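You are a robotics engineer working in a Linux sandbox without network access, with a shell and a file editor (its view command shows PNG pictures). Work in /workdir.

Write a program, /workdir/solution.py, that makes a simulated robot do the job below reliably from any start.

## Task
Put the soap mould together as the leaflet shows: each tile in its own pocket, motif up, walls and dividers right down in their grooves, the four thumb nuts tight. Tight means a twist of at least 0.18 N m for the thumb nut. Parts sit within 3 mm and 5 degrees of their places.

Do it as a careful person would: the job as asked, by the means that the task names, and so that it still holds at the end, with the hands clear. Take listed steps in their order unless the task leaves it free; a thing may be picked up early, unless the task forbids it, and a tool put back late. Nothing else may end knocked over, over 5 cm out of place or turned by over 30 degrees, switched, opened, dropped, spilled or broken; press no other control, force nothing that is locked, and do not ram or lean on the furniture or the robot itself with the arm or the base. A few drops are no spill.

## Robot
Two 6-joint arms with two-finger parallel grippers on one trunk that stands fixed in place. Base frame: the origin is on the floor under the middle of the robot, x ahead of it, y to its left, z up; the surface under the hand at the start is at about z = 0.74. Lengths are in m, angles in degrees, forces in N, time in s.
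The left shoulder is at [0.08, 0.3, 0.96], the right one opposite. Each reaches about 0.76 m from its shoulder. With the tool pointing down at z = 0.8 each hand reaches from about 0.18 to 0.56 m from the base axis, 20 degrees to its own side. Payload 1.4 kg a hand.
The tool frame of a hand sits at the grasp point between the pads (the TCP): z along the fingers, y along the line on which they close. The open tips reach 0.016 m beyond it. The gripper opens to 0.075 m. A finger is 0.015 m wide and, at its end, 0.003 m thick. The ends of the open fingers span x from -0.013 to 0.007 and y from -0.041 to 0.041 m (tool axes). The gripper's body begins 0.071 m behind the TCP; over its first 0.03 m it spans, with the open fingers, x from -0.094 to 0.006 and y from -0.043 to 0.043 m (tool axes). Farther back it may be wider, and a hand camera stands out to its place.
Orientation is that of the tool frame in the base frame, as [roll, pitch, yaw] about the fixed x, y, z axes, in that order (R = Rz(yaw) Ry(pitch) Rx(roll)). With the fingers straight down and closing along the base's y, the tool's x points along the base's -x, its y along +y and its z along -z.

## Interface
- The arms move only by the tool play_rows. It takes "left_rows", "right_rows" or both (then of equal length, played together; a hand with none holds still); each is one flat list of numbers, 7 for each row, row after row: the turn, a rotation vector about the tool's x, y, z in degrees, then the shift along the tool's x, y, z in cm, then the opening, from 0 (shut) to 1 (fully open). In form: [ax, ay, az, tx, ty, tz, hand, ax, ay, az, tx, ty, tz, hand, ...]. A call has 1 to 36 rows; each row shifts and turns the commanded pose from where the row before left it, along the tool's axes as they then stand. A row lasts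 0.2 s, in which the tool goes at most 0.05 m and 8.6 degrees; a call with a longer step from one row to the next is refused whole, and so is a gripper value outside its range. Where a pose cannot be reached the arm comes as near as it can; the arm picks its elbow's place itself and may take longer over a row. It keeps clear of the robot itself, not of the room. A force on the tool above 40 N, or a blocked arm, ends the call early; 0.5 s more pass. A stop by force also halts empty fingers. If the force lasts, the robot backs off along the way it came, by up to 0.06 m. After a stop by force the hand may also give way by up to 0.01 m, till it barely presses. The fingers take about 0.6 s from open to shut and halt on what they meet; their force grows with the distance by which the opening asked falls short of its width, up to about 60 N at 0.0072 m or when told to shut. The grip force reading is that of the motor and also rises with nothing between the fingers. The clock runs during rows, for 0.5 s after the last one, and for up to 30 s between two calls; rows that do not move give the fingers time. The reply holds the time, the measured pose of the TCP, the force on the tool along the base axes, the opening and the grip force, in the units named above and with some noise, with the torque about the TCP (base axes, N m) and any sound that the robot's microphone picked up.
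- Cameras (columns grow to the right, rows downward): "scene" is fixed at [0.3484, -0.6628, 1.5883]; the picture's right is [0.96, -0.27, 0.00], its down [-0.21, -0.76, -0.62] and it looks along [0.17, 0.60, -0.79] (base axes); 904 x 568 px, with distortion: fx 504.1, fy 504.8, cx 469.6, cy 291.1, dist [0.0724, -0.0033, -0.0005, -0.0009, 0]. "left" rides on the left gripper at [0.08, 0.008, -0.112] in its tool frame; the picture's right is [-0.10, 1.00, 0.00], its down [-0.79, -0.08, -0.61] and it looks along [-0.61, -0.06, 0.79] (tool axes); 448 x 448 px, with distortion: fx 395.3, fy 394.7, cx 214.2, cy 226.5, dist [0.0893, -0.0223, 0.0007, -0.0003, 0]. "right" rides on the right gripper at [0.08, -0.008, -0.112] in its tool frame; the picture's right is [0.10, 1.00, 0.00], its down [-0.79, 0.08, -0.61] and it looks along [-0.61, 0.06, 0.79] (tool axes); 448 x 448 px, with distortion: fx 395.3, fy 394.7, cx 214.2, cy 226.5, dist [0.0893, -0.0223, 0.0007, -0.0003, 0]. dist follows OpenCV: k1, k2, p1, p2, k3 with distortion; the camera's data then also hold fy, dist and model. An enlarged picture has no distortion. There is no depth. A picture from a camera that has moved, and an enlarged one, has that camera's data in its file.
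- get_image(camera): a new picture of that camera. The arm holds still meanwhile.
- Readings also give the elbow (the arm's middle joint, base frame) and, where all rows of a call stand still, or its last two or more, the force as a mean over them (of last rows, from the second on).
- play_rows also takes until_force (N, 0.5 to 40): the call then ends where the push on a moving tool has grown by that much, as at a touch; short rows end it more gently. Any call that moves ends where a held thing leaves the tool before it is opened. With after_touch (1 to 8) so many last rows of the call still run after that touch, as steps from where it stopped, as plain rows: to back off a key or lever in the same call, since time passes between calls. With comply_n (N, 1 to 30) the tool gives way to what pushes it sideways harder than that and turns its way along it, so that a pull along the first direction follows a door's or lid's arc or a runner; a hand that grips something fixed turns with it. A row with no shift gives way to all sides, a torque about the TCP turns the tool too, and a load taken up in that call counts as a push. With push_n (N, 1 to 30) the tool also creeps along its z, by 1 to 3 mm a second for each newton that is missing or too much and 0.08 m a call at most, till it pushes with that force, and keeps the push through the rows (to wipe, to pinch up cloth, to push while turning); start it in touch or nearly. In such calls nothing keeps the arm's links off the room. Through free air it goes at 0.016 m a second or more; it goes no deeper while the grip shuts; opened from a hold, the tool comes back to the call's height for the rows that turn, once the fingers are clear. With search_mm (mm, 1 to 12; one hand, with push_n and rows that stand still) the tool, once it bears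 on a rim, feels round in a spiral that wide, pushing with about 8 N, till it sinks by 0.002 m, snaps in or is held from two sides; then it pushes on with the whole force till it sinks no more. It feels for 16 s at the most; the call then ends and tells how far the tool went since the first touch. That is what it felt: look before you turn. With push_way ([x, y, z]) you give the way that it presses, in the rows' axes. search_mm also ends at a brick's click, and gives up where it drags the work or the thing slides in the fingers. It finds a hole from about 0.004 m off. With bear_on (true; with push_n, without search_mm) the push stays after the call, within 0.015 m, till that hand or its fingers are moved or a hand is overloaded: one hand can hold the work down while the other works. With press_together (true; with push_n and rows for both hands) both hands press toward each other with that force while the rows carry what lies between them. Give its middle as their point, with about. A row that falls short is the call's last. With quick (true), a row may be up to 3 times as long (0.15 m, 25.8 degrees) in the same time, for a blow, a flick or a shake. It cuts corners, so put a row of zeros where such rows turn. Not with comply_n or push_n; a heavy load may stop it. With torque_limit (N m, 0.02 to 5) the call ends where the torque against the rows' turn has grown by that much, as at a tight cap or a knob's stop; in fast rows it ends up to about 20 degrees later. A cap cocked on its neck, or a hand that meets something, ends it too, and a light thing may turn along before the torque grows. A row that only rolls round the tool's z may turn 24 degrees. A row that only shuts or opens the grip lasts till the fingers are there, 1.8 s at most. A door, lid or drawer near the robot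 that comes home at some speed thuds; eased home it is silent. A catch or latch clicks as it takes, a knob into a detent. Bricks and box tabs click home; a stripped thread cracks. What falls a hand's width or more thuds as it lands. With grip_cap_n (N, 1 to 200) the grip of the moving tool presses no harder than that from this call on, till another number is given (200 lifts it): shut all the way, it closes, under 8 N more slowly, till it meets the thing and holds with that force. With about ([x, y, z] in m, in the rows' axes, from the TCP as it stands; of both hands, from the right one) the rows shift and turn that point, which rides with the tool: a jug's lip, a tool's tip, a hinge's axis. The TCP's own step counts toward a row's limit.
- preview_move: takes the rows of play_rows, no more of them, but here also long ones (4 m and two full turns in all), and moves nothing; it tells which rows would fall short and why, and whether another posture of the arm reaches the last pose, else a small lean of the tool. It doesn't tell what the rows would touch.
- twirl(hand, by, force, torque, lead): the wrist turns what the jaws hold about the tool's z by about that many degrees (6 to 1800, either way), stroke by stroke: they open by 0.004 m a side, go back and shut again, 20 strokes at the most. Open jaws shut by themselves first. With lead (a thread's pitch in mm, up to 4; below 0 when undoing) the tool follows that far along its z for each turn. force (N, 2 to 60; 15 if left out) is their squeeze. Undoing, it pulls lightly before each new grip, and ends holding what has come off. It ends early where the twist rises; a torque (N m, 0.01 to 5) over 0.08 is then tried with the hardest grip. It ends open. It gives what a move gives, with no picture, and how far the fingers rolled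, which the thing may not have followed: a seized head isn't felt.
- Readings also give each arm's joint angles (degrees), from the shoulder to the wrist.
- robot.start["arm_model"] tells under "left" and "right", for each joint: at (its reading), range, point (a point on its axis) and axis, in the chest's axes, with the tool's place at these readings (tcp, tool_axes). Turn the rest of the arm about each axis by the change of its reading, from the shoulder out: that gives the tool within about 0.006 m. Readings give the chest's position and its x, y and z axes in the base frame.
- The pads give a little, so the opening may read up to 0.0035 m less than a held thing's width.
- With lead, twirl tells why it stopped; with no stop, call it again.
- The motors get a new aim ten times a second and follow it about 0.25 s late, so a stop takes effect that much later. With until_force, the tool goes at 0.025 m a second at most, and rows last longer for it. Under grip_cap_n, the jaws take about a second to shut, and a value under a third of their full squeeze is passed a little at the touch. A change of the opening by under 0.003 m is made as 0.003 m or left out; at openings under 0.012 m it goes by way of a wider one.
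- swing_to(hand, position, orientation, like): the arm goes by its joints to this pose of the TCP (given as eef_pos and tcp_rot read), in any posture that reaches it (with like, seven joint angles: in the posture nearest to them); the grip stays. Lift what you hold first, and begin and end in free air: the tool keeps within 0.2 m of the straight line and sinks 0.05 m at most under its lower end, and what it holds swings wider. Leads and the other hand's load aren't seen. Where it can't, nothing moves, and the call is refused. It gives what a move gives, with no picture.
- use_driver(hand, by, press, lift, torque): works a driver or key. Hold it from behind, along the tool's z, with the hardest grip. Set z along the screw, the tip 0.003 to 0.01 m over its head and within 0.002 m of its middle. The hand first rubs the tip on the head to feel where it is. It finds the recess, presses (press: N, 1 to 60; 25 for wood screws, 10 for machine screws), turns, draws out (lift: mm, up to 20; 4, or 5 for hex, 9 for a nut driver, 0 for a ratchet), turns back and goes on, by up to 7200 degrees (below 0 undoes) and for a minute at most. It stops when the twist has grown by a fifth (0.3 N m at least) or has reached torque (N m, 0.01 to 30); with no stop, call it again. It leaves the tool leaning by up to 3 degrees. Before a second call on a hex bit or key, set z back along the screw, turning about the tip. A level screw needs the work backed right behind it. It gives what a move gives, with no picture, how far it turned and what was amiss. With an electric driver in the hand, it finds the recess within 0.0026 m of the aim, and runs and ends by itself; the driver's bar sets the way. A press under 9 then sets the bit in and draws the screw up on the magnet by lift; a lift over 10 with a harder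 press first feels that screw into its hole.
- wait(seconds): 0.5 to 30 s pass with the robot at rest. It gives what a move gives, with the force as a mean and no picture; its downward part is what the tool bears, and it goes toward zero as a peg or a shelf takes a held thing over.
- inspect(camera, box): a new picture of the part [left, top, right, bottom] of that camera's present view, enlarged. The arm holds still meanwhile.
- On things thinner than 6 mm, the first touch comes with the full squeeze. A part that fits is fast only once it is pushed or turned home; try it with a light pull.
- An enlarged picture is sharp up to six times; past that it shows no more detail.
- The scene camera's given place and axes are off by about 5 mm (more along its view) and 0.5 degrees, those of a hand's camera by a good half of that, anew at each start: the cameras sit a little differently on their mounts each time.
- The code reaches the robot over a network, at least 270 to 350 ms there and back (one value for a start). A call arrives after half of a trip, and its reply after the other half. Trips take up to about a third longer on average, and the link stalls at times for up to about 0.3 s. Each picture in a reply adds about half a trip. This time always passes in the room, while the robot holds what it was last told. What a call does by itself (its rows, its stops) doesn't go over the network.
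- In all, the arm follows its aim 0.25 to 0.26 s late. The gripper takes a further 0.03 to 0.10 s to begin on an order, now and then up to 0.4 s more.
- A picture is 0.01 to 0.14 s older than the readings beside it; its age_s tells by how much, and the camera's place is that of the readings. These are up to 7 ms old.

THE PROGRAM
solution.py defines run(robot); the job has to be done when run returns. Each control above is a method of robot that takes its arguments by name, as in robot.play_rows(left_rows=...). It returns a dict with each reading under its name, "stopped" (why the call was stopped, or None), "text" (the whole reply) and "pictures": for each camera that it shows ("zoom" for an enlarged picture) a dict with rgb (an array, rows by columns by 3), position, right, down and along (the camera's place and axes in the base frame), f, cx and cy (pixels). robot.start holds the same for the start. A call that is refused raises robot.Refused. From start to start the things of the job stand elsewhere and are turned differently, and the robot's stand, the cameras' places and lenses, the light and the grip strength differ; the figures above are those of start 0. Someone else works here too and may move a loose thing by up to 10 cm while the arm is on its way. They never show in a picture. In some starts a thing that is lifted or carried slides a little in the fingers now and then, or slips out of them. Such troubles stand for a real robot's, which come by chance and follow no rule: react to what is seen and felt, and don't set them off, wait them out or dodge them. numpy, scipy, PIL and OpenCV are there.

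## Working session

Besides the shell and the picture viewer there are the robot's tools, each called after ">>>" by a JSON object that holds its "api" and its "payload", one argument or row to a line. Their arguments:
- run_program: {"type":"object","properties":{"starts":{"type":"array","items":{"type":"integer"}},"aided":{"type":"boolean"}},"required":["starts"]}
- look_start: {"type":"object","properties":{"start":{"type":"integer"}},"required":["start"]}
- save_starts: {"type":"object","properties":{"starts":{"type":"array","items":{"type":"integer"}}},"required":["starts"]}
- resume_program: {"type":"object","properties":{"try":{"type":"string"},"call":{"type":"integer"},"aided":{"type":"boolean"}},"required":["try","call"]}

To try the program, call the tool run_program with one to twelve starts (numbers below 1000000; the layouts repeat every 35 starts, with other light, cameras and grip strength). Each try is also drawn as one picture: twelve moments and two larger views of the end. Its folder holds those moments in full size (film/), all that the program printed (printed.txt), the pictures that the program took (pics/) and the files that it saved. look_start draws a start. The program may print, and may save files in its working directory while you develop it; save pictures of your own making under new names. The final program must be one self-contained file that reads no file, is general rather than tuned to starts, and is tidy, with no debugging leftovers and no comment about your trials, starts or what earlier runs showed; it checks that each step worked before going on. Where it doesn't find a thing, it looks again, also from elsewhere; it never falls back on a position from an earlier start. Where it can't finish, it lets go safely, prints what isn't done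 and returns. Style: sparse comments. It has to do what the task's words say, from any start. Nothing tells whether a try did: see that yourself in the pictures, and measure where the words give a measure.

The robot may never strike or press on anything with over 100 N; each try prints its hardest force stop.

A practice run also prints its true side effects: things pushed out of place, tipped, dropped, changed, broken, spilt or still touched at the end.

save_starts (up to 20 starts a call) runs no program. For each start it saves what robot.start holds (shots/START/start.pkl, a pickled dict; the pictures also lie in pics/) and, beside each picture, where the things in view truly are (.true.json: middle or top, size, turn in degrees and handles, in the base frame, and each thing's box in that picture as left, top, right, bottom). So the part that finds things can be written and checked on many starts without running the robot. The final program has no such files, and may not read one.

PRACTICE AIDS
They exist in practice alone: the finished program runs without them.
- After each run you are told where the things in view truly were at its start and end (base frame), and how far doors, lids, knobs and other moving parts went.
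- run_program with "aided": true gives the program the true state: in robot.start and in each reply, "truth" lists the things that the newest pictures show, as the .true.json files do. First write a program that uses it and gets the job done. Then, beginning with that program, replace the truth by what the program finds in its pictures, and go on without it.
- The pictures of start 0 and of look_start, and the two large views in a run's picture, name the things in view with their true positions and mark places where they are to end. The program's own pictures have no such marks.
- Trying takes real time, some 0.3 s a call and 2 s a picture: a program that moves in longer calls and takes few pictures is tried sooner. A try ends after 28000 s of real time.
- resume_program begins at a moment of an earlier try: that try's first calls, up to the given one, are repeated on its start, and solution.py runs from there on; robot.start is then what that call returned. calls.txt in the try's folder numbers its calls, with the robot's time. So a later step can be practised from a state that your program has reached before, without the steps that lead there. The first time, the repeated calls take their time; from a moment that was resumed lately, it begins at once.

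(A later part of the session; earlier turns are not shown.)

```bash
cd /workdir && cat src/50_find.py
```

```text
# ---------------------------------------------------------------- finding things anywhere on the table

# Logarithms of red and of blue over green.
COLOURS = {'wood': (0.11, -0.22), 'dark wood': (0.32, -0.3), 'white': (0, -0.02), 'brass': (0.24, -0.76), 'red': (0.75, 0),
           'pink': (0.21, 0.07), 'purple': (0.2, 0.39), 'blue': (-0.34, 0.25), 'teal': (-0.74, 0.02), 'yellow': (0.03, -0.45),
           'orange': (0.37, -0.53)}
MATERIALS = {'base': 'wood', 'long wall': 'wood', 'end wall': 'wood', 'long divider': 'white', 'cross divider': 'white',
             'bar': 'dark wood', 'rack': 'dark wood', 'nut': 'brass'}


def likeness(rgb, colour):
    """How well pixels match a colour, paler or deeper as the light may make it."""
    tone, wanted = np.log(rgb + np.float32(8)), np.array(COLOURS[MATERIALS.get(colour, colour)], np.float32)
    chroma = tone[..., ::2] - tone[..., 1:2]
    depth = np.clip(chroma @ wanted / (wanted @ wanted), np.interp(rgb.max(-1), (200, 255), (0.75, 0.45)), 1.5)
    match = 1 / (1 + ((chroma - depth[..., None] * wanted) ** 2).sum(-1) / (0.2 if colour == 'nut' else 0.1) ** 2) ** 2
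    return np.where(rgb.min(-1) > 225, np.maximum(match, 0.4), match) * (rgb.max(-1) > 35)


def straight_edges(view):
    finder = cv2.createLineSegmentDetector(cv2.LSD_REFINE_STD)
    found = [finder.detect(cv2.sqrt(view.rgb[..., c] * np.float32(255)).astype(np.uint8))[0] for c in (0, 1)]
    ends = np.vstack([np.zeros((0, 1, 4))] + [f for f in found if f is not None]).reshape(-1, 2, 2)
    return ends[view.inside(ends.mean(1)) & (np.linalg.norm(ends[:, 0] - ends[:, 1], axis=1) > 12)]


class Rest:
    """A way in which a part can lie, by the turn that takes it there and its height over the table."""

    def __init__(self, kind, angles=(0, 0, 0), height=0.0):
        R, size = turn(np.array(angles) * DEG), SHAPES[kind].size
        self.size = abs(R) @ size
        self.top = TABLE + height + self.size[2]
        self.T = pose(R, (0, 0, self.top - self.size[2] / 2) - R[:, 2] * size[2] / 2)
        a, b = self.size[:2]
        if kind == 'nut':
            self.outline = np.array([(a / 2 * np.cos(k), b / 2 * np.sin(k)) for k in np.arange(21) * np.pi / 10])
        else:
            ring = rectangle(a, b)
            self.outline = np.vstack([np.linspace(p, q, int(np.hypot(*np.subtract(p, q)) ** 0.5 * 30) + 2)[:-1]
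                                      for p, q in zip(ring, ring[1:] + ring[:1])] + ring[:1])
        self.face = self.outline[::2] * (0.94 if kind == 'base' else 0.65)

    def guesses(self, view, name):
        """Places (x, y, yaw) that would explain something in the picture."""
        if name == 'nut':
            _, _, stats, middles = cv2.connectedComponentsWithStats((likeness(cv2.blur(view.rgb, (3, 3)), name) > 0.3) * view.free)
            spots = view.on_plane(middles[1:][stats[1:, 4] > 20], self.top - 0.002)
            return (np.c_[spots, 0 * spots[:, 0]][:, None] + grid((-0.004, 0.004), (-0.004, 0.004), (0, 0), step=0.002)).reshape(-1, 3)
        if view.lines is None:
            view.lines = straight_edges(view)
        ends = view.on_plane(view.lines.reshape(-1, 2), self.top).reshape(-1, 2, 2)
        ends = np.vstack([ends, ends[:, ::-1]])
        length, along = np.linalg.norm(ends[:, 1] - ends[:, 0], axis=1), unit(ends[:, 1] - ends[:, 0])
        rows = []
        for (a, b), extra in ((self.size[:2], 0), (self.size[1::-1], np.pi / 2)):
            k = (length > 0.2 * a) & (length < a + 0.008) & (a > 0.03)
            for side in (1, -1):
                middle = ends[k, 0] + along[k] * a / 2 + side * along[k, ::-1] * (-1, 1) * b / 2
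                rows.append(np.c_[middle, np.arctan2(along[k, 1], along[k, 0]) + extra])
        return np.vstack(rows)

    def rate(self, view, places, name):
        """How much of the top's outline and colour the picture shows at each place, and the share of it that is in view."""
        def pixels(points):
            z = places[:, :1] + 1j * places[:, 1:2] + np.exp(1j * places[:, 2:]) * (points @ (1, 1j))
            uv = view.project(np.stack([z.real, z.imag, 0 * z.real + self.top], -1))
            return uv, np.moveaxis(np.clip(np.round(uv), 0, view.size - 1).astype(int), -1, 0)
        uv, (u, v) = pixels(self.outline)
        seen, way = view.inside(uv[:, :-1]), np.diff(uv, axis=1)
        layer = np.round(np.arctan2(way[..., 0], -way[..., 1]) / np.pi * DIRECTIONS).astype(int) % DIRECTIONS
        edge = (view.edge_maps(2.0)[layer, v[:, :-1] + 1, u[:, :-1] + 1] * seen).mean(1) / 50
        uv, (u, v) = pixels(self.face)
        seen_face = view.inside(uv)
        colour = (likeness(view.rgb[v, u], name) * seen_face).sum(1) / np.maximum(seen_face.sum(1), 1)
        return edge * colour, seen.mean(1)


def candidates(views, name, rests, count):
    """The likeliest poses of a thing."""
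    found = []
    for rest in rests:
        places = [np.zeros((0, 3))]
        for view in views:
            guesses = rest.guesses(view, name)
            guesses = guesses[(guesses[:, 0] > 0.17) & (np.hypot(guesses[:, 0] - 0.06, abs(guesses[:, 1]) - 0.3) < 0.88)]
            if len(guesses):
                value, share = rest.rate(view, guesses, name)
                places.append(guesses[np.argsort(-value / (share + 0.3))[:60]])
        places = np.vstack(places)
        if len(places):
            value, share = np.sum([rest.rate(view, places, name) for view in views], 0)
            found += zip(value / (share + 0.7), places, [rest] * len(places))
    best = []
    for value, place, rest in sorted(found, key=lambda f: -f[0]):
        if value < 0.08 or len(best) == count:
            break
        if not any(rest is r and np.hypot(*(place - p)[:2]) < 0.008 and abs(wrap(place[2] - p[2], np.pi)) < 0.1 for p, r in best):
            best.append((place, rest))
    return [flat(*place[:2], 0, place[2]) @ rest.T for place, rest in best]


def overlap(a, b):
    middle = a.shape.hull[0].mean(1)
    inner = middle + (PART_POINTS[a.kind][:, :3] - middle) * np.maximum(1 - 0.008 / a.shape.size, 0)
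    return gap(a.world, b.world)[0] < 0.3 and box_distance(apply(inverse(b.world) @ a.world, inner), b.shape.boxes).min() < 0.001


def surface(thing):
    """A ring of points on whichever face is uppermost."""
    W, size, k = thing.world, thing.shape.size, np.arange(24) * np.pi / 12
    axis = abs(W[2, :3]).argmax()
    ring = np.roll(np.c_[np.full(24, 0.5 * np.sign(W[2, axis])), 0.35 * np.cos(k), 0.35 * np.sin(k)], axis, 1)
    return apply(W, ring * size + UP * size[2] / 2) + UP * 0.0005


def showing(view, points, things):
    uv = view.project(points)
    return uv[view.inside(uv) & in_sight(view.camera.world[:3, 3], points, [*things, *view.screens])]


def shade(views, points, colour, things=()):
    """How well the points match a colour where the views show them."""
    pixels = [view.rgb[tuple(np.round(showing(view, points, things)).astype(int).T[::-1])] for view in views]
    return np.r_[0, likeness(np.vstack([np.zeros((0, 3))] + pixels), colour)].mean()


def best_views(views, thing, count=4):
    points = surface(thing)
    worth = [len(showing(v, points, [])) * v.f[0] / np.linalg.norm(v.camera.world[:3, 3] - points.mean(0)) for v in views]
    return [views[i] for i in np.argsort(worth)[::-1][:count] if worth[i] > 0]


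def examine(views, thing, prior, others, riders=(), closely=True):
    """Fits a thing to the views that show it best, each of which may be a little off, and tells how well they bear it out."""
    views = best_views(views, thing)
    cameras = {view.camera: view.doubt for view in views}
    fit = Fit(views, [thing, *riders], {thing: prior, **cameras}, others, spacing=4)
    fit.search([thing, *cameras] if len(views) == 1 else [thing], count=800)
    for camera in cameras if closely else ():
        fit.search([camera], count=300)
    support, points = fit.refine((4.0, 3.0, 2.0, 1.5)).support()
    for camera in cameras:
        camera.T = fit.start[camera]
    return support * points / (points + 3)


def flipped(thing, axis):
    return thing.T @ about(UP * thing.shape.size[2] / 2, np.eye(3)[axis] * np.pi)


def orient(views, thing, prior, others, axis, riders=()):
    """Like examine, but also tries the thing the other way round."""
    options = []
    for T in (thing.T, flipped(thing, axis)):
        thing.T = T
        value = examine(views, thing, prior, others, riders)
        stripe = apply(thing.world, grid((-0.04, 0.04), (-0.098, -0.096), (0.0201, 0.0201), step=0.004))
        options.append((value + (shade(views, stripe, 'red', others) if thing.kind == 'base' else 0), value, thing.T))
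    _, value, thing.T = max(options, key=lambda option: option[0])
    return value


def find_base(views, base, riders, known):
    """Moves the base to its likeliest place, and tells how well the views bear that out."""
    options = []
    for T in candidates(views, 'base', [Rest('base')], 6):
        base.T = T
        options.append((examine(views, base, on_table(3, 2), known, riders, False), base.T))
    value, base.T = max(options, key=lambda option: option[0], default=(0, base.T))
    return orient(views, base, on_table(1.5, 1), known, 2, riders) if value > 0.4 else 0


def find_rack(views, rack, dividers, known):
    """Finds the rack by the dividers that stand in it, and tells whether it did."""
    options = []
    for T in candidates(views, 'cross divider', [Rest(d.kind, height=0.006) for d in dividers[:2]], 6):
        for y in RACK_SLOTS:
            rack.T = T @ shift(y=-y, z=-0.006)
            if not any(overlap(rack, t) for t in known):
                options.append((examine(views, rack, on_table((6, 2), 1.5), known, dividers, False), rack.T))
    value, rack.T = max(options, key=lambda option: option[0], default=(0, rack.T))
    options = []
    for order in np.array([np.roll([d.T for d in dividers], k, 0) for k in range(3)]):
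        for divider, T in zip(dividers, order):
            divider.T = T
        options.append((examine(views, rack, on_table((6, 2), 1), known, dividers), rack.T, order))
    value, rack.T, order = max(options, key=lambda option: option[0])
    for divider, T in zip(dividers, order):
        divider.T = T
    return value > 0.66


def detect(views, wanted, known, fallen=False):
    """Moves the wanted things to where the views show them, and gives those that they do show."""
    found, before = [], {t: t.T for t in wanted}
    for name in dict.fromkeys(t.name for t in wanted):
        group = [t for t in wanted if t.name == name]
        kind, options = group[0].kind, []
        rests = [Rest(kind)]
        if fallen and kind != 'rack':
            rests += [Rest(kind, angles, height) for angles in ((0, 0, 0), (90, 0, 0)) for height in (0, 0.01, 0.02)][1:]
        for T in candidates(views, name, rests, len(group) * (8 if fallen else 3) + 3):
            trial = Thing(kind, T, name)
            if not any(overlap(trial, t) for t in known + found):
                value = examine(views, trial, sliding(trial, 3 + fallen, 2 + fallen), known + found, closely=False)
                if shade(best_views(views, trial), surface(trial), name, known + found) > 0.25:
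                    options.append((value, trial))
        for value, trial in sorted(options, key=lambda option: -option[0]):
            if value > 0.5 and group and not any(overlap(trial, t) for t in known + found):
                found.append(min(group, key=lambda t: gap(t.T, trial.T)[0]))
                group.remove(found[-1])
                found[-1].T = trial.T
    for thing in list(found):
        others, prior = [t for t in known + found if t is not thing], sliding(thing, 1.5, 1)
        axis = 2 if 'wall' in thing.kind else 0 if fallen and ('divider' in thing.kind or thing.kind == 'nut') else None
        if (examine(views, thing, prior, others) if axis is None else orient(views, thing, prior, others, axis)) < 0.68:
            found.remove(thing)
            thing.T = before[thing]
        elif 'wall' in thing.kind and not upright(thing) and thing.T[:3, 0] @ before[thing][:3, 0] < 0:
            thing.T = flipped(thing, 1)
    return found
```

```bash
cd /workdir && cat src/60_job.py
```

```text
# ---------------------------------------------------------------- what is known of the table, and how the hands look at it

def bump(point, width):
    return np.exp(-0.5 * ((CELLS[:, :2] - point[:2]) ** 2).sum(1) / width ** 2)


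def sliding(thing, mm, degrees):
    """A prior for a thing that may have slid and turned; one that lies on others may also have tilted."""
    loose = 0.0 if grounded(thing) else 0.6
    s = spread((mm, mm, loose * mm), (loose * degrees, loose * degrees, degrees))
    return (np.kron(np.eye(2), thing.world[:3, :3].T) * s)[:, s > 0]


def grounded(thing):
    F = stance(thing)[0]
    return abs(F[2, 3] - TABLE) < 0.003 and F[2, 2] > 0.997


def resting(outwards):
    return np.array([-outwards, 10, 94, 76, 90, -2 * max(outwards - 40, 0)]) * DEG


class Lookout:
    def __init__(self, robot):
        self.rig = Rig(robot)
        self.steps = leaflet()
        self.slots = sum(self.steps, [])
        self.base, self.rack = Thing('base', np.eye(4)), Thing('rack', np.eye(4))
        self.parts = [Thing(slot.kind, np.eye(4), slot.name) for slot in self.slots]
        for part, y in zip([p for p in self.parts if 'divider' in p.kind], RACK_SLOTS):
            part.parent, part.T = self.rack, shift(y=y, z=0.006)
        self.things = []
        self.alarm = self.outline = self.rack_home = self.arranged = None

    def around(self, *but):
        return [t for t in self.things if t not in but]

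    def riders(self, thing):
        return [t for t in self.parts if t.parent is thing]

    def loose(self):
        return [t for t in self.parts if t in self.things and t.parent in (None, self.rack)]

    def lost(self):
        return [t for t in (self.base, self.rack, *self.parts) if t not in self.things and t.parent is None]

    def lose(self, thing):
        for part in [thing] + self.riders(thing) * (thing is self.rack):
            part.attach(None)
            self.things = self.around(part, *self.riders(part) * (part is self.base))
        self.alarm = thing.world[:3, 3]

    def obstacles(self, arm):
        return self.around(arm.held) + self.rig.other(arm).body()

    def swing(self, arm, T, opening=None):
        goal = arm.solve(T) if np.ndim(T) == 2 else T
        if arm.ease(goal) < -6 * DEG:
            raise Trouble(f'the {arm.name} arm cannot reach there')
        if opening is not None and not arm.held:
            arm.asked = opening
        self.rig.follow({arm: self.rig.rows_through(arm, route(arm, goal, self.obstacles(arm)) or [goal])})
        arm.fix = np.eye(4)
        arm.take(arm.read)

    def park(self, arm, outwards=40):
        if abs(arm.q - resting(outwards)).max() > 5 * DEG:
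            self.swing(arm, resting(outwards))

    def use(self, arm):
        self.park(self.rig.other(arm))

    def find_mount(self, arm):
        """Finds how the camera sits on the hand from the open fingers in its picture."""
        self.rig.grip({arm: WIDEST})
        fingers = Thing('fingers', np.eye(4), parent=arm.tool)
        fit = Fit([View(self.rig.picture(arm.name), arm.camera)], [fingers], {arm.camera: spread(3, 0.25)}, spacing=3)
        if fit.search(count=6000).search(count=300).refine().support()[0] < 0.55:
            fit.undo()

    def spot_base(self):
        """Finds the base in the scene camera's picture, moving the arms if they hide it."""
        rig, best = self.rig, (0, None)
        wide = View(rig.robot.start['pictures']['scene'], rig.scene)
        uv = wide.project(grid((0.3, 0.8), (-0.25, 0.25), (TABLE, TABLE), step=0.5))
        half = min(max(np.ptp(uv, axis=0) / wide.size), 1) * wide.size / 2
        middle = np.clip(uv.mean(0), half, wide.size - half)
        arm, points = rig.arms[int(rig.scene.T[1, 3] < 0)], grid((0.32, 0.68), (-0.17, 0.17), (TABLE, TABLE), step=0.04)
        seen = lambda q: in_sight(rig.scene.T[:3, 3], points, arm.limbs(q) + hand_things(arm.truly(q), WIDEST)).mean()
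        self.use(arm)
        for outwards in sorted((40, 60, 80, 15, -10, -40), key=lambda a: abs(a - 40) / 400 - seen(resting(a))):
            self.park(arm, outwards)
            picture = rig.picture('scene', np.r_[middle - half, middle + half])
            view = View(picture, Node(camera_pose(picture)), rig.left.body() + rig.right.body(), spread((3, 3, 12), 0.3))
            value = find_base([view], self.base, [], []) * len(showing(view, surface(self.base), [])) / 24
            best = max(best, (value, self.base.T), key=lambda option: option[0])
            if value > 0.75:
                break
        if best[0] < 0.4:
            raise Trouble('the base is nowhere to be seen')
        self.base.T, self.things = best[1], [self.base]

    def calibrate(self, arm):
        """Learns where the hand truly is from pictures of the base, and gives those pictures."""
        self.use(arm)
        arm.forget()
        postures = overlooks(arm, apply(self.base.world, grid((-0.04, 0.04), (-0.04, 0.04), (0.02, 0.02), step=0.02)), (0.22, 0.44))[:150]
        views = []
        for _ in range(min(16, len(postures))):
            if len(views) < 2:
                worth = 0.1 * RNG.random(len(postures)) - (arm.truly(postures) @ arm.camera.T)[:, 2, 2]
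            else:
                worth = np.linalg.slogdet(arm.camera_doubt(postures))[1] - 0.3 * abs(postures - arm.q).max(1)
            self.swing(arm, postures[worth.argmax()], WIDEST)
            postures = np.delete(postures, worth.argmax(), 0)
            view = self.rig.look(arm).frozen()
            fit = Fit([view], [self.base], {view.camera: np.linalg.cholesky(arm.camera_doubt(arm.q))})
            support, points = fit.search(count=20000 if len(views) < 3 else 4000).search(count=300).refine().support()
            if support > 0.68 and points > 60:
                arm.learn(view.camera.T, fit.error(view.camera))
                views.append(view)
            if len(views) == 6:
                break
        if len(views) < 4:
            raise Trouble(f'the {arm.name} camera does not make out the base')
        return views

    def prepare(self):
        for arm in self.rig.arms:
            self.find_mount(arm)
        self.spot_base()
        for arm in self.rig.arms:
            views = self.calibrate(arm)
        orient(views, self.base, on_table(0.3, 0.1), [], 2)
        DECK.T = shift(*np.mean([apply(arm.links[0], arm.foot) - arm.foot for arm in self.rig.arms], 0)[:2], TABLE)
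        self.search()
        self.outline, self.rack_home = border(self.things), self.rack.T if self.rack in self.things else None

    def scan(self, wanted, count):
        """Pictures from the free hands of the cells that are most wanted; lowers the want for those seen."""
        pool, rows = [], []
        for arm in [arm for arm in self.rig.arms if not arm.held]:
            weight = wanted * np.clip(0.6 + 5 * arm.side * CELLS[:, 1], 0.01, 1)
            postures = overlooks(arm, RNG.choice(CELLS, 500, p=weight / weight.sum()), (0.25, 0.5))[:400]
            pool += [(arm, q, C[:3, 3]) for q, C in zip(postures, arm.truly(postures) @ arm.camera.T)]
            rows.append(coverage(arm.truly(postures) @ arm.camera.T))
        seen, eyes, chosen, views = np.vstack(rows), np.array([eye for *_, eye in pool]), [], []
        for _ in range(count if pool else 0):
            best = (seen @ wanted).argmax()
            chosen.append(pool[best])
            wanted *= 1 - 0.7 * seen[best]
            seen[np.linalg.norm(eyes - eyes[best], axis=1) < 0.06] *= 0.5
        for arm, q, _ in sorted(chosen, key=lambda c: (c[0].side, c[1][0])):
            self.use(arm)
            self.swing(arm, q, WIDEST)
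            views.append(self.rig.look(arm).frozen())
        return views

    def review(self, views):
        """Gives up the things that these views should show and do not."""
        for thing in [t for t in self.things if t.parent is None]:
            others = self.around(thing, *self.riders(thing))
            clear = [v for v in views if len(showing(v, surface(thing), others)) >= 18]
            if clear and thing in self.things:
                before = thing.T
                if examine(clear, thing, sliding(thing, 3, 2), others, self.riders(thing)) < 0.6:
                    thing.T = before
                    self.lose(thing)

    def recognise(self, views, fallen, least):
        """Looks for the lost things in these views; gives the places of those that fewer than the least number show."""
        base, rack, doubtful = self.base, self.rack, []
        if base in self.lost() and find_base(views, base, self.riders(base), self.things) > 0.68:
            self.things += [base] + self.riders(base)
        if rack in self.lost() and self.riders(rack) and find_rack(views, rack, self.riders(rack), self.things):
            self.things += [rack] + self.riders(rack)
        for thing in detect(views, [t for t in self.lost() if t is not base and not self.riders(t)], self.things, fallen):
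            if sum(len(showing(v, surface(thing), self.things)) >= 8 for v in views) < least:
                doubtful.append(thing.world[:3, 3])
            else:
                self.things.append(thing)
        for part in self.loose():
            if 'divider' in part.kind and upright(part) and rack in self.things and gap(part.world, rack.world)[0] < 0.06:
                part.attach(rack)
        return doubtful

    def search(self):
        """Looks over the table, first round the spot where something happened, till everything is found."""
        spot, views = self.alarm, []
        wanted = np.ones(len(CELLS)) if spot is None else bump(spot, 0.08)
        for turn_, count in enumerate((12, 3, 3, 4, 4) if spot is None else (3, 3, 4, 6, 6)):
            views = (views + self.scan(wanted, count))[-20:]
            if spot is not None:
                self.review(views[-count:])
            doubtful = self.recognise(views, spot is not None or turn_ > 2, 2 if turn_ < 3 else 1)
            self.alarm = None
            if not self.lost():
                return
            near_deck = bump(np.array([0.26, 0]), 0.13) * any(t.kind == 'nut' for t in self.lost())
            wanted = wanted / wanted.max() * (1 + 4 * near_deck) + sum(bump(point, 0.05) for point in doubtful)
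            wanted += 0 if spot is None else 0.5 * bump(self.lost()[0].world[:3, 3], 0.12 + 0.1 * turn_)

    def sight(self, arm, thing, reach=5):
        """Fits a thing and its neighbours to a new picture from this hand."""
        F, size = stance(thing)
        near = [t for t in self.things if t.parent is None]
        near = [t for t, room in zip(near, gaps(size, np.array([planar(F)[0]]), planar(F)[1], near)) if room < 0.07]
        main = thing.chain()[-1]
        priors = {t: sliding(t, reach, 0.6 * reach) if t is main else sliding(t, 3, 1.5) for t in near}
        priors.update({t: spread((3, 0.3, 0), (1, 0, 0)) for t in self.riders(self.rack) if self.rack in near})
        priors[arm.tool] = spread(1.5, 0.3)
        view = self.rig.look(arm)
        fit = Fit([view], near + [r for t in near for r in self.riders(t)], priors, self.things)
        fit.search([main, arm.tool], [main] + self.riders(main))
        for t in priors:
            if t not in (main, arm.tool):
                fit.search([t], [t] + self.riders(t), 500)
        support, points = fit.refine().support(thing)
        gone = [t for t in near if fit.support(t)[0] < 0.25 and len(showing(view, surface(t), self.around(t))) > 15
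                and shade([view], surface(t), t.name, self.around(t)) < 0.15]
        gone += [thing] * int(support < 0.55 or points < 12)
        if gone:
            fit.undo()
            for t in gone:
                self.lose(t)
            raise Trouble(f'the {gone[-1].name} is not where it was')
        arm.keep_fix()

    def observe(self, arm, goal, part):
        """Brings this hand's camera to where it sees the ends of the part go into their places."""
        length, _, height = part.shape.size
        entry = ENTRY[part.kind]
        points = apply(goal, grid((-length / 2, length / 2), (0, 0), (max(entry, height) + 0.002, entry + height), step=length / 6))
        postures, ways = viewpoints(arm, points.mean(0), max(0.2, 0.06 + 0.85 * length) + np.array([0, 0.14]), (20, 60))
        cameras = arm.truly(postures) @ arm.camera.T
        facing = abs(ways @ goal[:3, 1]) if part.kind != 'nut' else np.hypot(*ways.T[:2])
        worth = facing - 2 * np.linalg.norm(cameras[:, :3, 3] - points.mean(0), axis=1) - 0.05 * abs(postures - arm.q).max(1)
        worth[arm.truly(postures)[:, 0, 3] > 0.62] = -np.inf
        things, cloud, best = self.obstacles(arm), hand_points(WIDEST), (-np.inf, None)
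        hand = self.rig.other(arm).body()
        things += [Thing(t.kind, raised(t.world, rise)) for t in hand for rise in (-entry - 0.012, 0.03)]
        for i in np.argsort(-worth)[:200]:
            if worth[i] <= best[0]:
                break
            X = apply(inverse(cameras[i]), points)
            uv = X[:, :2] / X[:, 2:]
            seen = (abs(uv[:, 0]) < 0.5) & (uv[:, 1] > -0.54) & (uv[:, 1] < 0.1) & in_sight(cameras[i, :3, 3], points, hand)
            value = worth[i] + 2 * (seen.mean() - 1)
            if value > best[0] and clearance(arm.truly(postures[i]), cloud, things, 0.03) >= 0.025:
                best = value, postures[i]
        if best[1] is not None:
            self.swing(arm, best[1], WIDEST)
        return best[1] is not None

    def watch(self, arms, part, doubt, mould=True):
        """Fits a part in the hand or just let go, and the mould under it, to new pictures from these hands."""
        views = [self.rig.look(arm) for arm in arms]
        mould = [self.base] + [t for t in self.riders(self.base) if t is not part] if mould else []
        held, size = part.parent is arms[0].tool, part.shape.size
        tilts = np.minimum(0.004 / np.maximum(size[1::-1], 0.02) / DEG, 5) * (1 if size[2] < size[1] else (0.05, 1.5))
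        for k in (doubt, 3):
            priors = {t: on_table(0.35 * doubt, 0.1 * doubt) for t in mould if t.kind != 'tile'}
            priors.update({arm.tool: spread(1.5 * doubt, 0.3 * doubt) for arm in arms if mould or arm is not arms[0]})
            priors.update({self.base: on_table(3 * k, 1.2 * k)} if mould else {})
            priors[part] = pinched(part, k) if held else spread((1, 1, 3), (*tilts, 0.5))
            fit = Fit(views, [part] + mould, priors, self.things, spacing=4)
            if mould:
                fit.search([self.base] + [arm.tool for arm in arms], mould, 4000)
            fit.search([part] + [arm.tool for arm in arms[1:] if not mould], [part], 3000).refine()
            share = [fit.support(t) for t in (part, self.base)]
            if all(support > 0.5 or points < 15 for support, points in share):
                for arm in arms:
                    arm.keep_fix()
                return
            fit.undo()
        missing = part if share[1][0] > 0.5 or share[1][1] < 15 else self.base
        if missing is self.base or not held:
            self.lose(missing)
        raise Trouble(f'the {missing.name} is not where it should be')


def pinched(part, k):
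    """A prior for a part that may have slid and turned between the pads."""
    return np.kron(np.eye(2), part.T[:3, :3].T) * spread((3 * k, 0.3, 2 * k), (0.2, 3 * k, 0.2))
```

```bash
cd /workdir && cat src/70_hands.py
```

```text
# ---------------------------------------------------------------- what the hands do

def stirred(part, start, end, size):
    """Poses from start to end, and then round and round the end."""
    middle, lever = (end @ part.T)[:3, 3], max(part.shape.size[0] / 2, 0.03)
    poses = line(start, end, 0.003)
    for i, k in enumerate(np.arange(14) * np.pi / 3 + RNG.uniform(0, 6) if size else ()):
        r = size * min((i + 2) / 8, 1)
        poses.append(shift(r * np.cos(k), r * np.sin(k)) @ about(middle, UP * 0.6 * r / lever * np.sin(0.6 * k)) @ end)
    return poses + [end]


class Hands(Lookout):
    def press(self, arm, poses, force):
        """Lets the tool creep straight down, till it pushes with that force, while it goes through these poses."""
        path = self.rig.reachable(arm, poses + [raised(poses[-1], -0.01)])
        way = arm.read[:3, :3].T @ unit(path.pop()[:3, 3] - path[-1][:3, 3])
        return self.rig.play({arm: path}, push_n=force, push_way=way.tolist())

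    def rise(self, arm, height=HOVER):
        """Lifts the tool straight up, as far as the arm can."""
        start = arm.tool.T
        for _ in range(3):
            risen = arm.tool.T[2, 3] - start[2, 3]
            poses = line(raised(start, risen), raised(start, height), 0.015)
            poses = poses[:np.r_[arm.ease(arm.solve(poses)) > -6 * DEG, False].argmin()]
            if poses and risen < height - 0.007:
                self.rig.follow({arm: self.rig.reachable(arm, poses)})

    def approach(self, arm, thing, target, opening):
        """Brings the tool over a pose that is tied to a thing, and corrects it by what the hand's camera shows."""
        self.use(arm)
        self.swing(arm, lookout(arm, raised(target(), HOVER)), opening)
        for reach in (5, 2, 2):
            self.sight(arm, thing, reach)
            hover = lookout(arm, raised(target(), HOVER))
            if gap(arm.tool.T, hover)[0] < 0.003:
                break
            self.rig.move(arm, hover)
        return target()

    def close(self, way):
        arm, part = way.arm, way.part
        self.rig.grip({arm: 0}, grip_cap_n=200)
        if not max(-0.004, -0.6 * way.width) < arm.opening - way.width < 0.002:
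            self.rig.grip({arm: way.opening})
            raise Trouble(f'the fingers missed the {part.name}')
        part.attach(arm.tool)
        middle = apply(part.T, UP * part.shape.size[2] / 2)
        across = part.T[:3, :3] @ way.grasp[:3, 1]
        part.T = shift(y=-middle[1]) @ about(middle, np.cross(across, (0, 1, 0))) @ part.T
        arm.held, arm.width, arm.tries = part, arm.opening, 0

    def release(self, arm, spare=0.004):
        part, arm.held = arm.held, None
        self.rig.grip({arm: arm.width + 0.001 + spare})
        part.attach(None)

    def pick(self, way):
        arm, part, rig = way.arm, way.part, self.rig
        T = self.approach(arm, part, way.pick, way.opening)
        F, size = stance(part)
        rig.settle(arm, raised(T, F[2, 3] + size[2] + 0.003 - apply(T, TIPS)[:, 2].min()), 0.001, tries=2)
        rig.move(arm, T, step=0.012)
        rig.settle(arm, T, 0.0012, tries=2)
        if gap(arm.tool.T, T)[0] > 0.004:
            raise Trouble(f'the hand does not get down to the {part.name}')
        in_mould = gaps(size, np.array([planar(F)[0]]), planar(F)[1], [self.base]) == 0
        self.close(way)
        self.rise(arm, max(HOVER, in_mould * (ENTRY[part.kind] + 0.01)))

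    def put_down(self, arm, goal):
        part = arm.held
        self.swing(arm, raised(goal @ inverse(part.T), 0.02))
        self.watch([arm], part, 1, mould=False)
        T = goal @ inverse(part.T)
        self.rig.move(arm, raised(T, 0.006), raised(T, -0.001), step=0.005)
        self.rig.settle(arm, T, 0.002, tries=1)
        self.release(arm, 0.008)
        part.T = flat(*part.T[:2, 3], 0, 0) @ shift(*-goal[:2, 3]) @ goal
        self.rise(arm)
        self.sight(arm, part)

    def hand_over(self, give, take, meeting):
        giver, taker, part, rig = give.arm, take.arm, give.part, self.rig
        self.pick(give)
        self.swing(giver, meeting @ give.grasp)
        self.swing(taker, part.world @ take.grasp @ shift(z=-0.05), take.opening)
        for doubt, back in ((1, 0.025), (0.5, 0)):
            self.watch([giver, taker], part, doubt, mould=False)
            rig.settle(taker, part.world @ take.grasp @ shift(z=-back), 0.0012, tries=2)
        self.close(take)
        giver.held = None
        rig.grip({giver: give.opening})
        rig.move(giver, giver.tool.T @ shift(z=-0.05))
        self.park(giver)

    def misfit(self, part, where):
        """How far each corner of the part's underside is from its place."""
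        points = corners(part.shape.hull[0])[::2] * (part.kind != 'nut')
        return apply(inverse(self.base.world @ where) @ part.world, points) - points

    def place(self, arm, slot, where):
        rig, part, entry = self.rig, arm.held, ENTRY[slot.kind]
        tool_at = lambda height: raised(self.base.world @ where @ inverse(part.T), height)
        self.use(arm)
        self.swing(arm, tool_at(entry + 0.012))
        arms = [arm]
        if (part.kind != 'tile' or arm.tries > 1) and self.observe(rig.other(arm), self.base.world @ where, part):
            arms.append(rig.other(arm))
        self.watch(arms, part, 1)
        for height in (0.008, 0.005, 0.005):
            rig.follow({arm: rig.way_in(arm, tool_at(entry + height))})
            self.watch(arms, part, 0.5)
            if abs(self.misfit(part, where)[:, :2]).max() < 0.0015:
                break
        for attempt in range(12):
            over = tool_at(entry + 0.003)
            dip = rig.reachable(arm, stirred(part, over, tool_at(entry - 0.005), 0.003 * (attempt % 3 == 2)))
            rig.play({arm: rig.way_in(arm, over) + dip})
            self.watch(arms, part, 0.6)
            rig.trim(arm, 0.7)
            if self.misfit(part, where)[:, 2].max() < entry - 0.002:
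                break
        else:
            raise Trouble(f'the {part.name} does not go in')
        for attempt in range(6):
            if attempt == 0:
                rig.play({arm: rig.rows_along(arm, [tool_at(-0.002)], 0.005)}, until_force=18)
            else:
                T = tool_at(self.misfit(part, where)[:, 2].mean())
                self.press(arm, stirred(part, T, T, min(0.001 * attempt, 0.002)), 8)
            self.watch(arms, part, 0.6)
            if self.misfit(part, where)[:, 2].max() < 0.002:
                break
        else:
            raise Trouble(f'the {part.name} does not go home')
        self.release(arm, 0.003)
        part.T = self.base.world @ where
        self.rise(arm)
        part.attach(self.base)
        self.watch(arms, part, 0.6)
        if abs(self.misfit(part, where)).max() > 0.003:
            part.attach(None)
            raise Trouble(f'the {part.name} does not sit right')
        slot.part, part.T = part, where.copy()

    def follow_nut(self, arm, nut):
        """Fits the mould and the nut's height on its stud to a new picture."""
        mould, before = [self.base] + self.riders(self.base), nut.T
        priors = {nut: spread((0, 0, 1), 0), self.base: on_table(3, 1.2), arm.tool: spread(0.7, 0.15)}
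        fit = Fit([self.rig.look(arm)], mould, priors, self.things, spacing=3)
        if fit.search([self.base, arm.tool], mould).search([nut], [nut], 100).refine().support()[0] < 0.5:
            fit.undo()
            self.lose(self.base)
            raise Trouble('the mould is not where it was')
        arm.keep_fix()
        nut.T = between(before, nut.T, 0.5)
        nut.T[2, 3] = max(nut.T[2, 3], NUT_SEAT)

    def tighten(self, slot):
        """Spins a nut down with a light grip, then turns it with the full grip till it resists."""
        rig, nut = self.rig, slot.part
        arm, tilt, first, last = strokes(rig.arms, nut)
        turning = lambda a, b, step: rig.reachable(arm, [raised(nut_pose(nut, yaw, tilt), min(yaw - a, 0) * MM / 2 / np.pi)
                                                         for yaw in np.linspace(a, b, int(abs(a - b) / step) + 2)[1:]])
        self.use(arm)
        self.swing(arm, raised(nut_pose(nut, first, tilt), HOVER), 0.042)
        self.follow_nut(arm, nut)
        rig.move(arm, raised(nut_pose(nut, first, tilt), 0.015), nut_pose(nut, first, tilt), step=0.012)
        for _ in range(int(11 * 2 * np.pi / (first - last)) + 2):
            rig.settle(arm, nut_pose(nut, first, tilt), 0.0018, 0, tries=1)
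            arm.asked, yaw = 0, last
            if nut.T[2, 3] > NUT_SEAT + 0.0006:
                rig.follow({arm: [arm.read] + turning(first, last, 13 * DEG)}, quick=True, grip_cap_n=12)
            else:
                rig.grip({arm: 0}, grip_cap_n=200)
                ends = np.linspace(first, last, int((first - last) / (40 * DEG)) + 2)
                for start, yaw in zip(ends, ends[1:]):
                    stopped = rig.play({arm: turning(start, yaw, 5 * DEG)}, torque_limit=0.45)
                    slot.tight = bool(stopped) and 'torque' in stopped or rig.reply[arm.name + '_moment'][2] > 0.36
                    if slot.tight or stopped:
                        break
            if arm.opening < 0.018:
                slot.part, slot.tight = None, False
                self.lose(nut)
                raise Trouble('the nut is not on its stud')
            if slot.tight:
                rig.grip({arm: 0.042})
                return self.rise(arm)
            nut.T = raised(nut.T, (yaw - first) * MM / 2 / np.pi)
            arm.asked = 0.042
            rig.follow({arm: [arm.read] + turning(yaw, first, 22 * DEG)}, quick=True)
            self.follow_nut(arm, nut)
        raise Trouble('a nut does not get tight')

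    def slide(self, arm, thing, touch, move):
        """Draws a thing along the table under the shut fingertips, or the rack by a divider."""
        rig = self.rig
        T = self.approach(arm, thing, lambda: thing.world @ touch, 0)
        rig.move(arm, raised(T, HOVER), raised(T, 0.002), step=0.012)
        if self.riders(thing):
            slack = shift(*0.012 * unit(move[:3, 3]))
            rig.move(arm, slack @ move @ T, step=0.008)
            rig.move(arm, move @ T, step=0.008)
        else:
            self.press(arm, [T] * 5 + line(T, move @ T, 0.008), 5)
        thing.T = move @ thing.T
        self.rise(arm)
        self.sight(arm, thing, 12)

    def drag_base(self, target):
        """Pinches a stud with each hand and takes the base to the target, or part of the way."""
        rig, base = self.rig, self.base
        height = max([0.062] + [t.T[2, 3] + t.shape.size[2] + 0.002 for t in self.riders(base) if t.kind != 'nut'])
        studs = [np.r_[slot.poses[0][:2, 3], height] for slot in self.steps[-1] if not slot.part]
        for share in (1, 0.6, 0.3):
            goal = between(base.world, target, share)
            grips = base_drag(rig.arms, base, goal, studs, self.around(base, *self.riders(base)))
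            if grips:
                break
        else:
            raise Trouble('the hands cannot take hold of the base')
        planned = base.world
        at = lambda arm, B: shift(*apply(B, grips[arm][0]) - apply(planned, grips[arm][0])) @ grips[arm][1]
        for arm in rig.arms:
            self.swing(arm, raised(at(arm, base.world), 0.045), 0.026)
            self.sight(arm, base)
        for rise in (0.033, 0):
            rig.follow({arm: rig.rows_along(arm, [raised(at(arm, base.world), rise)], 0.012) for arm in rig.arms})
        rig.grip({arm: 0 for arm in rig.arms}, grip_cap_n=15)
        if not all(0.002 < arm.opening < 0.009 for arm in rig.arms):
            raise Trouble('the fingers missed a stud')
        way = line(base.world, goal, 0.009, 3 * DEG)
        base.T = goal
        rig.follow({arm: rig.reachable(arm, [at(arm, B) for B in way]) for arm in rig.arms})
        rig.grip({arm: 0.026 for arm in rig.arms})
        rig.follow({arm: rig.rows_along(arm, [raised(at(arm, goal), 0.045)], 0.015) for arm in rig.arms})
        self.sight(rig.right, base)
```

```bash
cd /workdir && cat src/80_job.py; cat dev/debug.py dev/main.py dev/o.py
```

```text
# ---------------------------------------------------------------- the job

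EASY, AWKWARD = 5, 14


class Job(Hands):
    def goals(self, slot):
        return [self.base.world @ where for where in slot.poses]

    def nearest_first(self, thing):
        return sorted(self.rig.arms, key=lambda arm: np.linalg.norm(thing.world[:3, 3] - arm.foot))

    def anywhere(self, arms, part):
        return lambda spots, yaws: awkwardness(arms, part.kind, spots, yaws, 0.46)

    def relocate(self, part, cost_of, ghosts=(), suits=lambda goal: True):
        """Moves a part to a free place on the table, if there is a way."""
        goals = free_places(part, self.things + list(ghosts), self.outline, cost_of)
        for batch in (goals[:4], goals[4:12], goals[12:]):
            batch = list(filter(suits, batch))
            for arm in self.nearest_first(part) if batch else ():
                way = plan(arm, part, self.things, batch, 0.012)
                if way and way.cost < 2 * AWKWARD:
                    self.pick(way)
                    self.put_down(arm, way.goal)
                    return True
        return False

    def clear_away(self, parts, ghosts):
        """Moves parts out of the way of these shapes, and if possible also out of the rack's way."""
        lane = complex(*self.rack.world[:2, 3]) - np.linspace(0.05, 0.2, 4)[:, None]
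        for part in parts:
            reach = self.anywhere(self.nearest_first(part)[:1], part)
            if not self.relocate(part, lambda spots, yaws: reach(spots, yaws) + 3 * (abs(spots - lane).min(0) < 0.11), ghosts):
                return False
        return True

    def shove(self, thing, cost_of):
        """Slides a thing to a place where it costs less, if there is a way."""
        riders = self.riders(thing)
        for arm in self.nearest_first(thing):
            way = slide_plan(arm, thing, riders, self.things, self.outline, lambda moves: cost_of(arm, moves))
            if way:
                touch, move, blockers = way
                ghosts = [Thing(t.kind, between(np.eye(4), move, s) @ t.world) for t in [thing] + riders for s in (0.33, 0.67, 1)]
                if self.clear_away(blockers, ghosts):
                    self.slide(arm, thing, touch, move)
                    return True
        return False

    def draw_near(self, part):
        """Slides a part, or the rack that it stands in, to where a hand can take it, if there is a way."""
        wanted = self.riders(self.rack) if part.parent else [part]
        return self.shove(part.chain()[-1], lambda arm, moves: sum(
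            awkwardness([arm], t.kind, planar(t.world)[0] + moves, yaw_of(t.world), 0.47) for t in wanted))

    def return_rack(self):
        for _ in range(4 if self.rack_home is not None and self.rack in self.things else 0):
            off = planar(self.rack.T)[0] - planar(self.rack_home)[0]
            if abs(off) < 0.025 or not self.shove(self.rack, lambda arm, moves: (abs(off + moves) / 0.005) ** 2):
                return

    def arrange(self):
        """Takes the base to where the arms reach all that is left to do, and moves the nuts that the mould would shut in."""
        for _ in range(4):
            needs = []
            for slot in [s for s in self.slots if not s.done]:
                sides = {self.nearest_first(t)[0] for t in self.loose() if t.name == slot.name and slot.kind != 'nut'}
                needs.append((slot, {arm: 12 * bool(sides and arm not in sides) for arm in self.rig.arms}))
            target, blockers = base_target(self.base, needs, self.around(self.base, *self.riders(self.base)), self.outline)
            mould = [Thing('base', target)] + [Thing(slot.kind, target @ slot.poses[0]) for slot in self.slots]
            for nut in [t for t in self.loose() if t.kind == 'nut' and t not in blockers]:
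                ways = (plan(arm, nut, mould + [t for t in self.loose() if t.kind == 'nut']) for arm in self.nearest_first(nut))
                blockers += [nut] * (not any(way and way.cost < EASY for way in ways))
            if self.clear_away(blockers, [Thing('base', between(self.base.world, target, share)) for share in (0.33, 0.67, 1)]):
                if gap(target, self.base.world)[0] < 1e-6:
                    return
                self.drag_base(target)

    def deliver(self, arm, slots):
        """Puts the part in this hand into one of the slots, or else down on the table."""
        part = arm.held
        arm.tries += 1
        options = [(slot, where) for slot in slots if slot.name == part.name and arm.tries <= 3 for where in slot.poses]
        for goals in ([self.base.world @ where for _, where in options], None):
            goals = free_places(part, self.things, self.outline, self.anywhere([arm], part)) if goals is None else goals
            poses = np.array(goals).reshape(-1, 4, 4) @ inverse(part.T)
            cost = strain(arm, poses, ENTRY[part.kind] + 0.008, 4 * DEG) + 0.05 * np.arange(len(poses))
            cost += [max(0.002 - clearance(T, hand_points(arm.width + 0.004), self.around(part), table=False), 0) / 0.0005 for T in poses]
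            if len(cost) and cost.min() < np.inf:
                return self.place(arm, *options[cost.argmin()]) if options else self.put_down(arm, goals[cost.argmin()])
            options = []
        raise Trouble(f'there is no place for the {part.name}')

    def bring(self, part, slot):
        """Makes a part ready for a slot that it cannot be taken straight to; tells whether there was a way."""
        entry, goals = ENTRY[slot.kind], self.goals(slot)
        ways = [way for way in (plan(arm, part, self.things) for arm in self.rig.arms) if way]
        steady = part.parent is self.rack or stance(part)[1][2] < 0.03
        if steady and min([way.cost for way in ways], default=np.inf) > EASY and self.draw_near(part):
            return True
        if upright(part) and 'divider' not in part.kind:
            for arm in self.rig.arms if ways else ():
                suits = lambda goal: (way := plan(arm, part, self.things, goals, entry, at=goal)) and way.cost < AWKWARD - 3
                if plan(arm, part, self.things, goals, entry, offered=True) and self.relocate(part, self.anywhere([arm], part), suits=suits):
                    return True
            return False
        for to_table in (False, True):
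            for giver in [way.arm for way in ways]:
                taker = self.rig.other(giver)
                if to_table:
                    standing = Thing(part.kind, shift(0.4, 0, TABLE))
                    goals = free_places(standing, self.around(part), self.outline, self.anywhere([taker], part))[:6]
                way = goals and handover(giver, taker, part, self.things, goals, entry)
                if way:
                    self.hand_over(*way)
                    return True
        return False

    def fill(self, slots):
        """Takes up a part for one of these slots, or does what is needed before that."""
        pairs = [(slot, part) for slot in slots for part in self.loose() if part.name == slot.name]
        strays = [t for t in self.loose() if t.parent is None and not grounded(t)]
        if strays:
            top = max(strays, key=lambda t: stance(t)[0][2, 3])
            if all(part is not top for _, part in pairs) and self.relocate(top, self.anywhere(self.nearest_first(top)[:1], top)):
                return
            pairs = [(slot, part) for slot, part in pairs if part is top] or pairs
        if not pairs:
            self.search()
            if any(t.name == slot.name for t in self.loose() for slot in slots):
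                return
            raise Trouble(f'the {slots[0].name} is nowhere to be seen')
        best = None
        for rank in (0, 1):
            for slot, part in pairs:
                if upright(part) and not (best and best.cost < EASY):
                    way = plan(self.nearest_first(part)[rank], part, self.things, self.goals(slot), ENTRY[slot.kind])
                    best = way if way and (not best or way.cost < best.cost) else best
        if not best or best.cost > AWKWARD:
            pairs.sort(key=lambda pair: np.linalg.norm(pair[1].world[:3, 3] - self.nearest_first(pair[1])[0].foot))
            if any(self.bring(part, slot) for slot, part in pairs):
                return
            if not best:
                self.arranged = None
                raise Trouble(f'no hand can bring the {pairs[0][1].name} to its place')
        self.pick(best)

    def advance(self):
        """Does the next thing that is due, and tells whether there was any."""
        due = next((left for step in self.steps if (left := [slot for slot in step if not slot.done])), None)
        holding = [arm for arm in self.rig.arms if arm.held]
        if not due:
            return False
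        if self.base not in self.things:
            self.search()
            if self.base not in self.things:
                raise Trouble('the base is nowhere to be seen')
        elif holding:
            self.deliver(holding[0], [slot for slot in due if not slot.part])
        elif self.arranged is None or gap(self.arranged, self.base.world)[0] > 0.03:
            self.arrange()
            self.arranged = self.base.world
        elif any(slot.part for slot in due):
            self.tighten(next(slot for slot in due if slot.part))
        else:
            if not self.riders(self.rack):
                self.return_rack()
            self.fill(due)
        return True

    def recover(self):
        """Gets the hands clear after a trouble, and looks at what has changed."""
        for arm in self.rig.arms:
            part = arm.held
            if part and (arm.opening < 0.6 * arm.width or part.parent is not arm.tool):
                arm.held = None
                if part.parent is arm.tool:
                    self.lose(part)
            if not arm.held and arm.asked == 0 and arm.opening > 0.002:
                self.rig.grip({arm: arm.opening + 0.008})
            if arm.tool.T[2, 3] < TABLE + 0.15:
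                if self.alarm is None and not arm.held:
                    self.alarm = arm.tool.T[:3, 3]
                self.rise(arm, HOVER + (ENTRY[part.kind] if arm.held else 0))
        if self.outline is None:
            self.prepare()
        elif self.alarm is not None:
            self.search()

    def finish(self):
        for arm in self.rig.arms:
            if arm.held:
                self.deliver(arm, [])
        for arm in self.rig.arms:
            self.park(arm)

    def work(self):
        troubled, troubles = True, 0
        for _ in range(160):
            try:
                if troubled:
                    self.recover()
                    troubled = False
                if not self.advance():
                    break
            except (Trouble, self.rig.robot.Refused) as trouble:
                print('Trouble:', trouble)
                troubled, troubles = True, troubles + 1
                if troubles > 20:
                    break
        try:
            self.recover() if troubled else None
            self.finish()
        except (Trouble, self.rig.robot.Refused) as trouble:
            print('Trouble:', trouble)
        left = [slot.name + ' is not ' + ('tight' if slot.part else 'in its place') for slot in self.slots if not slot.done]
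        print('Not done: ' + '; '.join(left) if left else 'The mould is put together.')


def run(robot):
    Job(robot).work()
# ======== development only
import pickle, time, os, traceback
np.set_printoptions(precision=2, suppress=True, linewidth=170)
DBG = dict(calls=0, fits=0, t0=time.time())
def say(*a): print(f"[{DBG['calls']} {time.time()-DBG['t0']:.0f}s]", *a, flush=True)
def tw(T): return to_twist(T)*[1e3,1e3,1e3,57.3,57.3,57.3]
class Tap:
    def __init__(s, robot): s._r=robot; s.start=robot.start; s.Refused=robot.Refused; s.truth={}
    def __getattr__(s, name):
        def call(**k):
            r=getattr(s._r,name)(**k); DBG['calls']+=1
            if r.get('stopped'): say('STOPPED',name,r['stopped'])
            if name=='play_rows':
                L=[l for l in r['text'].split('\n') if l.strip() and not l.startswith(('left_','right_','chest','truth','t:'))]
                key=''.join(c for c in ' '.join(L) if not c.isdigit() and c not in '.-')
                DBG.setdefault('texts',{}); DBG['texts'][key]=DBG['texts'].get(key,0)+1
                if DBG['texts'][key]<=2 or any(w in key for w in('short','sound','thud','clear')): say('TEXT',L)
            if 'truth' in r: DBG['truth']=r['truth']
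            return r
        return call
def overlay(view,edges):
    im=view.rgb[...,::-1].copy()
    for e in edges:
        if e.view is not view: continue
        for u,c,o in zip(e.uv,e.clear,e.offset):
            x,y=np.round(u).astype(int)
            if x>=0 and y>=0: im[y:y+2,x:x+2]=(255,0,255) if c>.2 and abs(o)<1 else (255,255,0)
    return im
_refine=Fit.refine
def refine(self,*a,**k):
    _refine(self,*a,**k)
    import sys
    who=sys._getframe(1).f_code.co_name
    if who in DBG.get('quiet',()): return self
    DBG['fits']+=1; os.makedirs('fits',exist_ok=True)
    cv2.imwrite(f"fits/{DBG['calls']:04d}_{who}.jpg",np.hstack([cv2.resize(overlay(v,self.edges),None,fx=448/v.rgb.shape[0],fy=448/v.rgb.shape[0]) for v in self.views]))
    moved={n:tw(inverse(self.start[n])@n.T) for n in self.priors}
    main=[t for t in self.things if t in self.priors and (t.parent is None or not isinstance(t.parent,Thing))][:3]
    say(' fit',who,'%.2f/%d'%self.support(),'|'.join(f"{t.name} %.2f/%d {moved[t].round(1)}"%self.support(t) for t in main),*[moved[n].round(1) for n in moved if not isinstance(n,Thing)])
    return self
Fit.refine=refine
_play=Rig.play
def play(self,paths,**o):
    r=_play(self,paths,**o)
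    if 'push_n' in o or DBG.get('verbose'):
        for arm,p in paths.items(): say('  play',arm.name,len(p),'pos',arm.tool.T[:3,3]*1e3,'off',(arm.read[:3,3]-p[-1][:3,3])*1e3,(rotvec(arm.read[:3,:3]@p[-1][:3,:3].T)/DEG).round(1),'F',self.reply[arm.name+'_ft_force'],'w %.1f'%(arm.opening*1e3))
    return r
Rig.play=play
def truth_things(truth):
    out=[]
    for t in truth:
        n=t['name']; kind={'mould base':'base','clamp bar':'bar','thumb nut':'nut'}.get(n,'tile' if 'tile' in n else n)
        out.append(Thing(kind,flat(*t['centre'][:2],t['foot_top_z'][0],(t['yaw']+90*(kind=='tile'))*DEG),n.split()[0] if kind=='tile' else kind))
    return out
def checkpoint(job):
    r=job.rig.robot; job.rig.robot=None; rep=job.rig.reply; job.rig.reply=None
    os.makedirs('ck',exist_ok=True); open(f"ck/{DBG['calls']}.pkl",'wb').write(dumps(job)); job.rig.robot=r; job.rig.reply=rep
import io
class _P(pickle.Pickler):
    def persistent_id(s,o):
        if isinstance(o,type) and o.__name__ in globals() and globals()[o.__name__] is o: return ('c',o.__name__)
        if isinstance(o,Shape): return ('s',[k for k,v in SHAPES.items() if v is o][0])
    def reducer_override(s,o):
        if not isinstance(o,type) and type(o).__name__ in globals() and globals()[type(o).__name__] is type(o) and hasattr(o,'__dict__'):
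            import copyreg; return copyreg._reconstructor,(type(o),object,None),o.__dict__
        return NotImplemented
class _U(pickle.Unpickler):
    def persistent_load(s,p): return globals()[p[1]] if p[0]=='c' else SHAPES[p[1]]
def dumps(o): b=io.BytesIO(); _P(b).dump(o); return b.getvalue()
def restore(path,robot):
    job=_U(open(path,'rb')).load(); job.rig.robot=robot; DBG['calls']=int(os.path.basename(path)[:-4])
    if robot is not None and 'left_eef_pos' in robot.start: job.rig.update(robot.start)
    return job

def resume(robot):
    import glob
    t=robot.start['t'] if 't' in robot.start else float(robot.start['text'].split('t: ')[1].split()[0])
    if t==0: return None
    best=[]
    for f in glob.glob('/workdir/runs/*/ck/*.pkl'):
        n=int(os.path.basename(f)[:-4]); c=os.path.dirname(f)+'/../calls.txt'
        if not os.path.exists(c): continue
        for l in open(c):
            w=l.split()
            if w and w[0]==str(n) and abs(float(w[1])-t)<0.06: best.append(f)
    f=sorted(best)[-1]; job=restore(f,robot); say('resumed',f); return job
# ======== dev main
import resource, sys, builtins
DBG['quiet']=('examine','find_mount')
def xy(T): return '(%.3f,%.3f,%.3f,%.0f)'%(T[0,3],T[1,3],T[2,3],yaw_of(T)/DEG)
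def show(a):
    if isinstance(a,Arm): return a.name
    if isinstance(a,Thing): return a.name+xy(a.world)
    if isinstance(a,Slot): return 'slot '+a.name
    if isinstance(a,Plan): return f'{a.arm.name} {show(a.part)} cost {a.cost:.1f} lean {a.lean/DEG:.0f} tilt {np.arccos(-a.grasp[2,2])/DEG:.0f} at {a.grasp[0,3]*1e3:.0f} open {a.opening*1e3:.0f}'
    if isinstance(a,np.ndarray) and a.shape==(4,4): return xy(a)
    return ''
def logged(name):
    f=getattr(Job,name)
    def g(self,*a,**k):
        say('>',name,*map(show,a))
        try: return f(self,*a,**k)
        except Trouble as e:
            if not hasattr(e,'told'): e.told=1; say('!! in',name,e)
            raise
    setattr(Job,name,g)
for _n in 'spot_base calibrate search pick put_down hand_over place tighten slide drag_base arrange recover lose return_rack bring'.split(): logged(_n)
_misfit=Job.misfit
def misfit(self,part,where):
    m=_misfit(self,part,where); s='misfit %s'%tw(inverse(self.base.world@where)@part.world).round(1)
    if s!=DBG.get('last'): say('  ',s,'xy %.1f z %.1f..%.1f'%(abs(m[:,:2]).max()*1e3,m[:,2].min()*1e3,m[:,2].max()*1e3))
    DBG['last']=s; return m
Job.misfit=misfit
_search=Job.search
def search(self,*a,**k):
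    before=set(self.things); _search(self,*a,**k); say('  found',*[show(t) for t in self.things if t not in before],'LOST',[t.name for t in self.lost()])
Job.search=search
_advance=Job.advance
class Stop(BaseException): pass
def advance(self):
    checkpoint(self)
    if DBG.get('until') and DBG['until'](self) or time.time()-DBG['t0']>DBG.get('limit',1e9): raise Stop
    return _advance(self)
Job.advance=advance
def run(robot):
    robot=Tap(robot); job=resume(robot) or Job(robot)
    try: job.work()
    except Stop: say('stop')
    except Exception: traceback.print_exc(file=sys.stdout)
    say('END',sum(s.done for s in job.slots),'done; MB',resource.getrusage(0).ru_maxrss//1024,'cpu %.0f'%time.process_time())
    print(' '*2100+'.')
DBG['quiet']=('watch',)
_m=Job.misfit
def m(self,*a):
    for arm in self.rig.arms: say(arm.name,arm.q/DEG,arm.read[:3,3])
    raise Stop
Job.misfit=m
_sw=Job.swing
def sw(self,arm,T,opening=None):
    g=arm.solve(T) if np.ndim(T)==2 else T; _sw(self,arm,T,opening); say('swing',arm.name,g/DEG,(arm.q-g)/DEG)
Job.swing=sw
```

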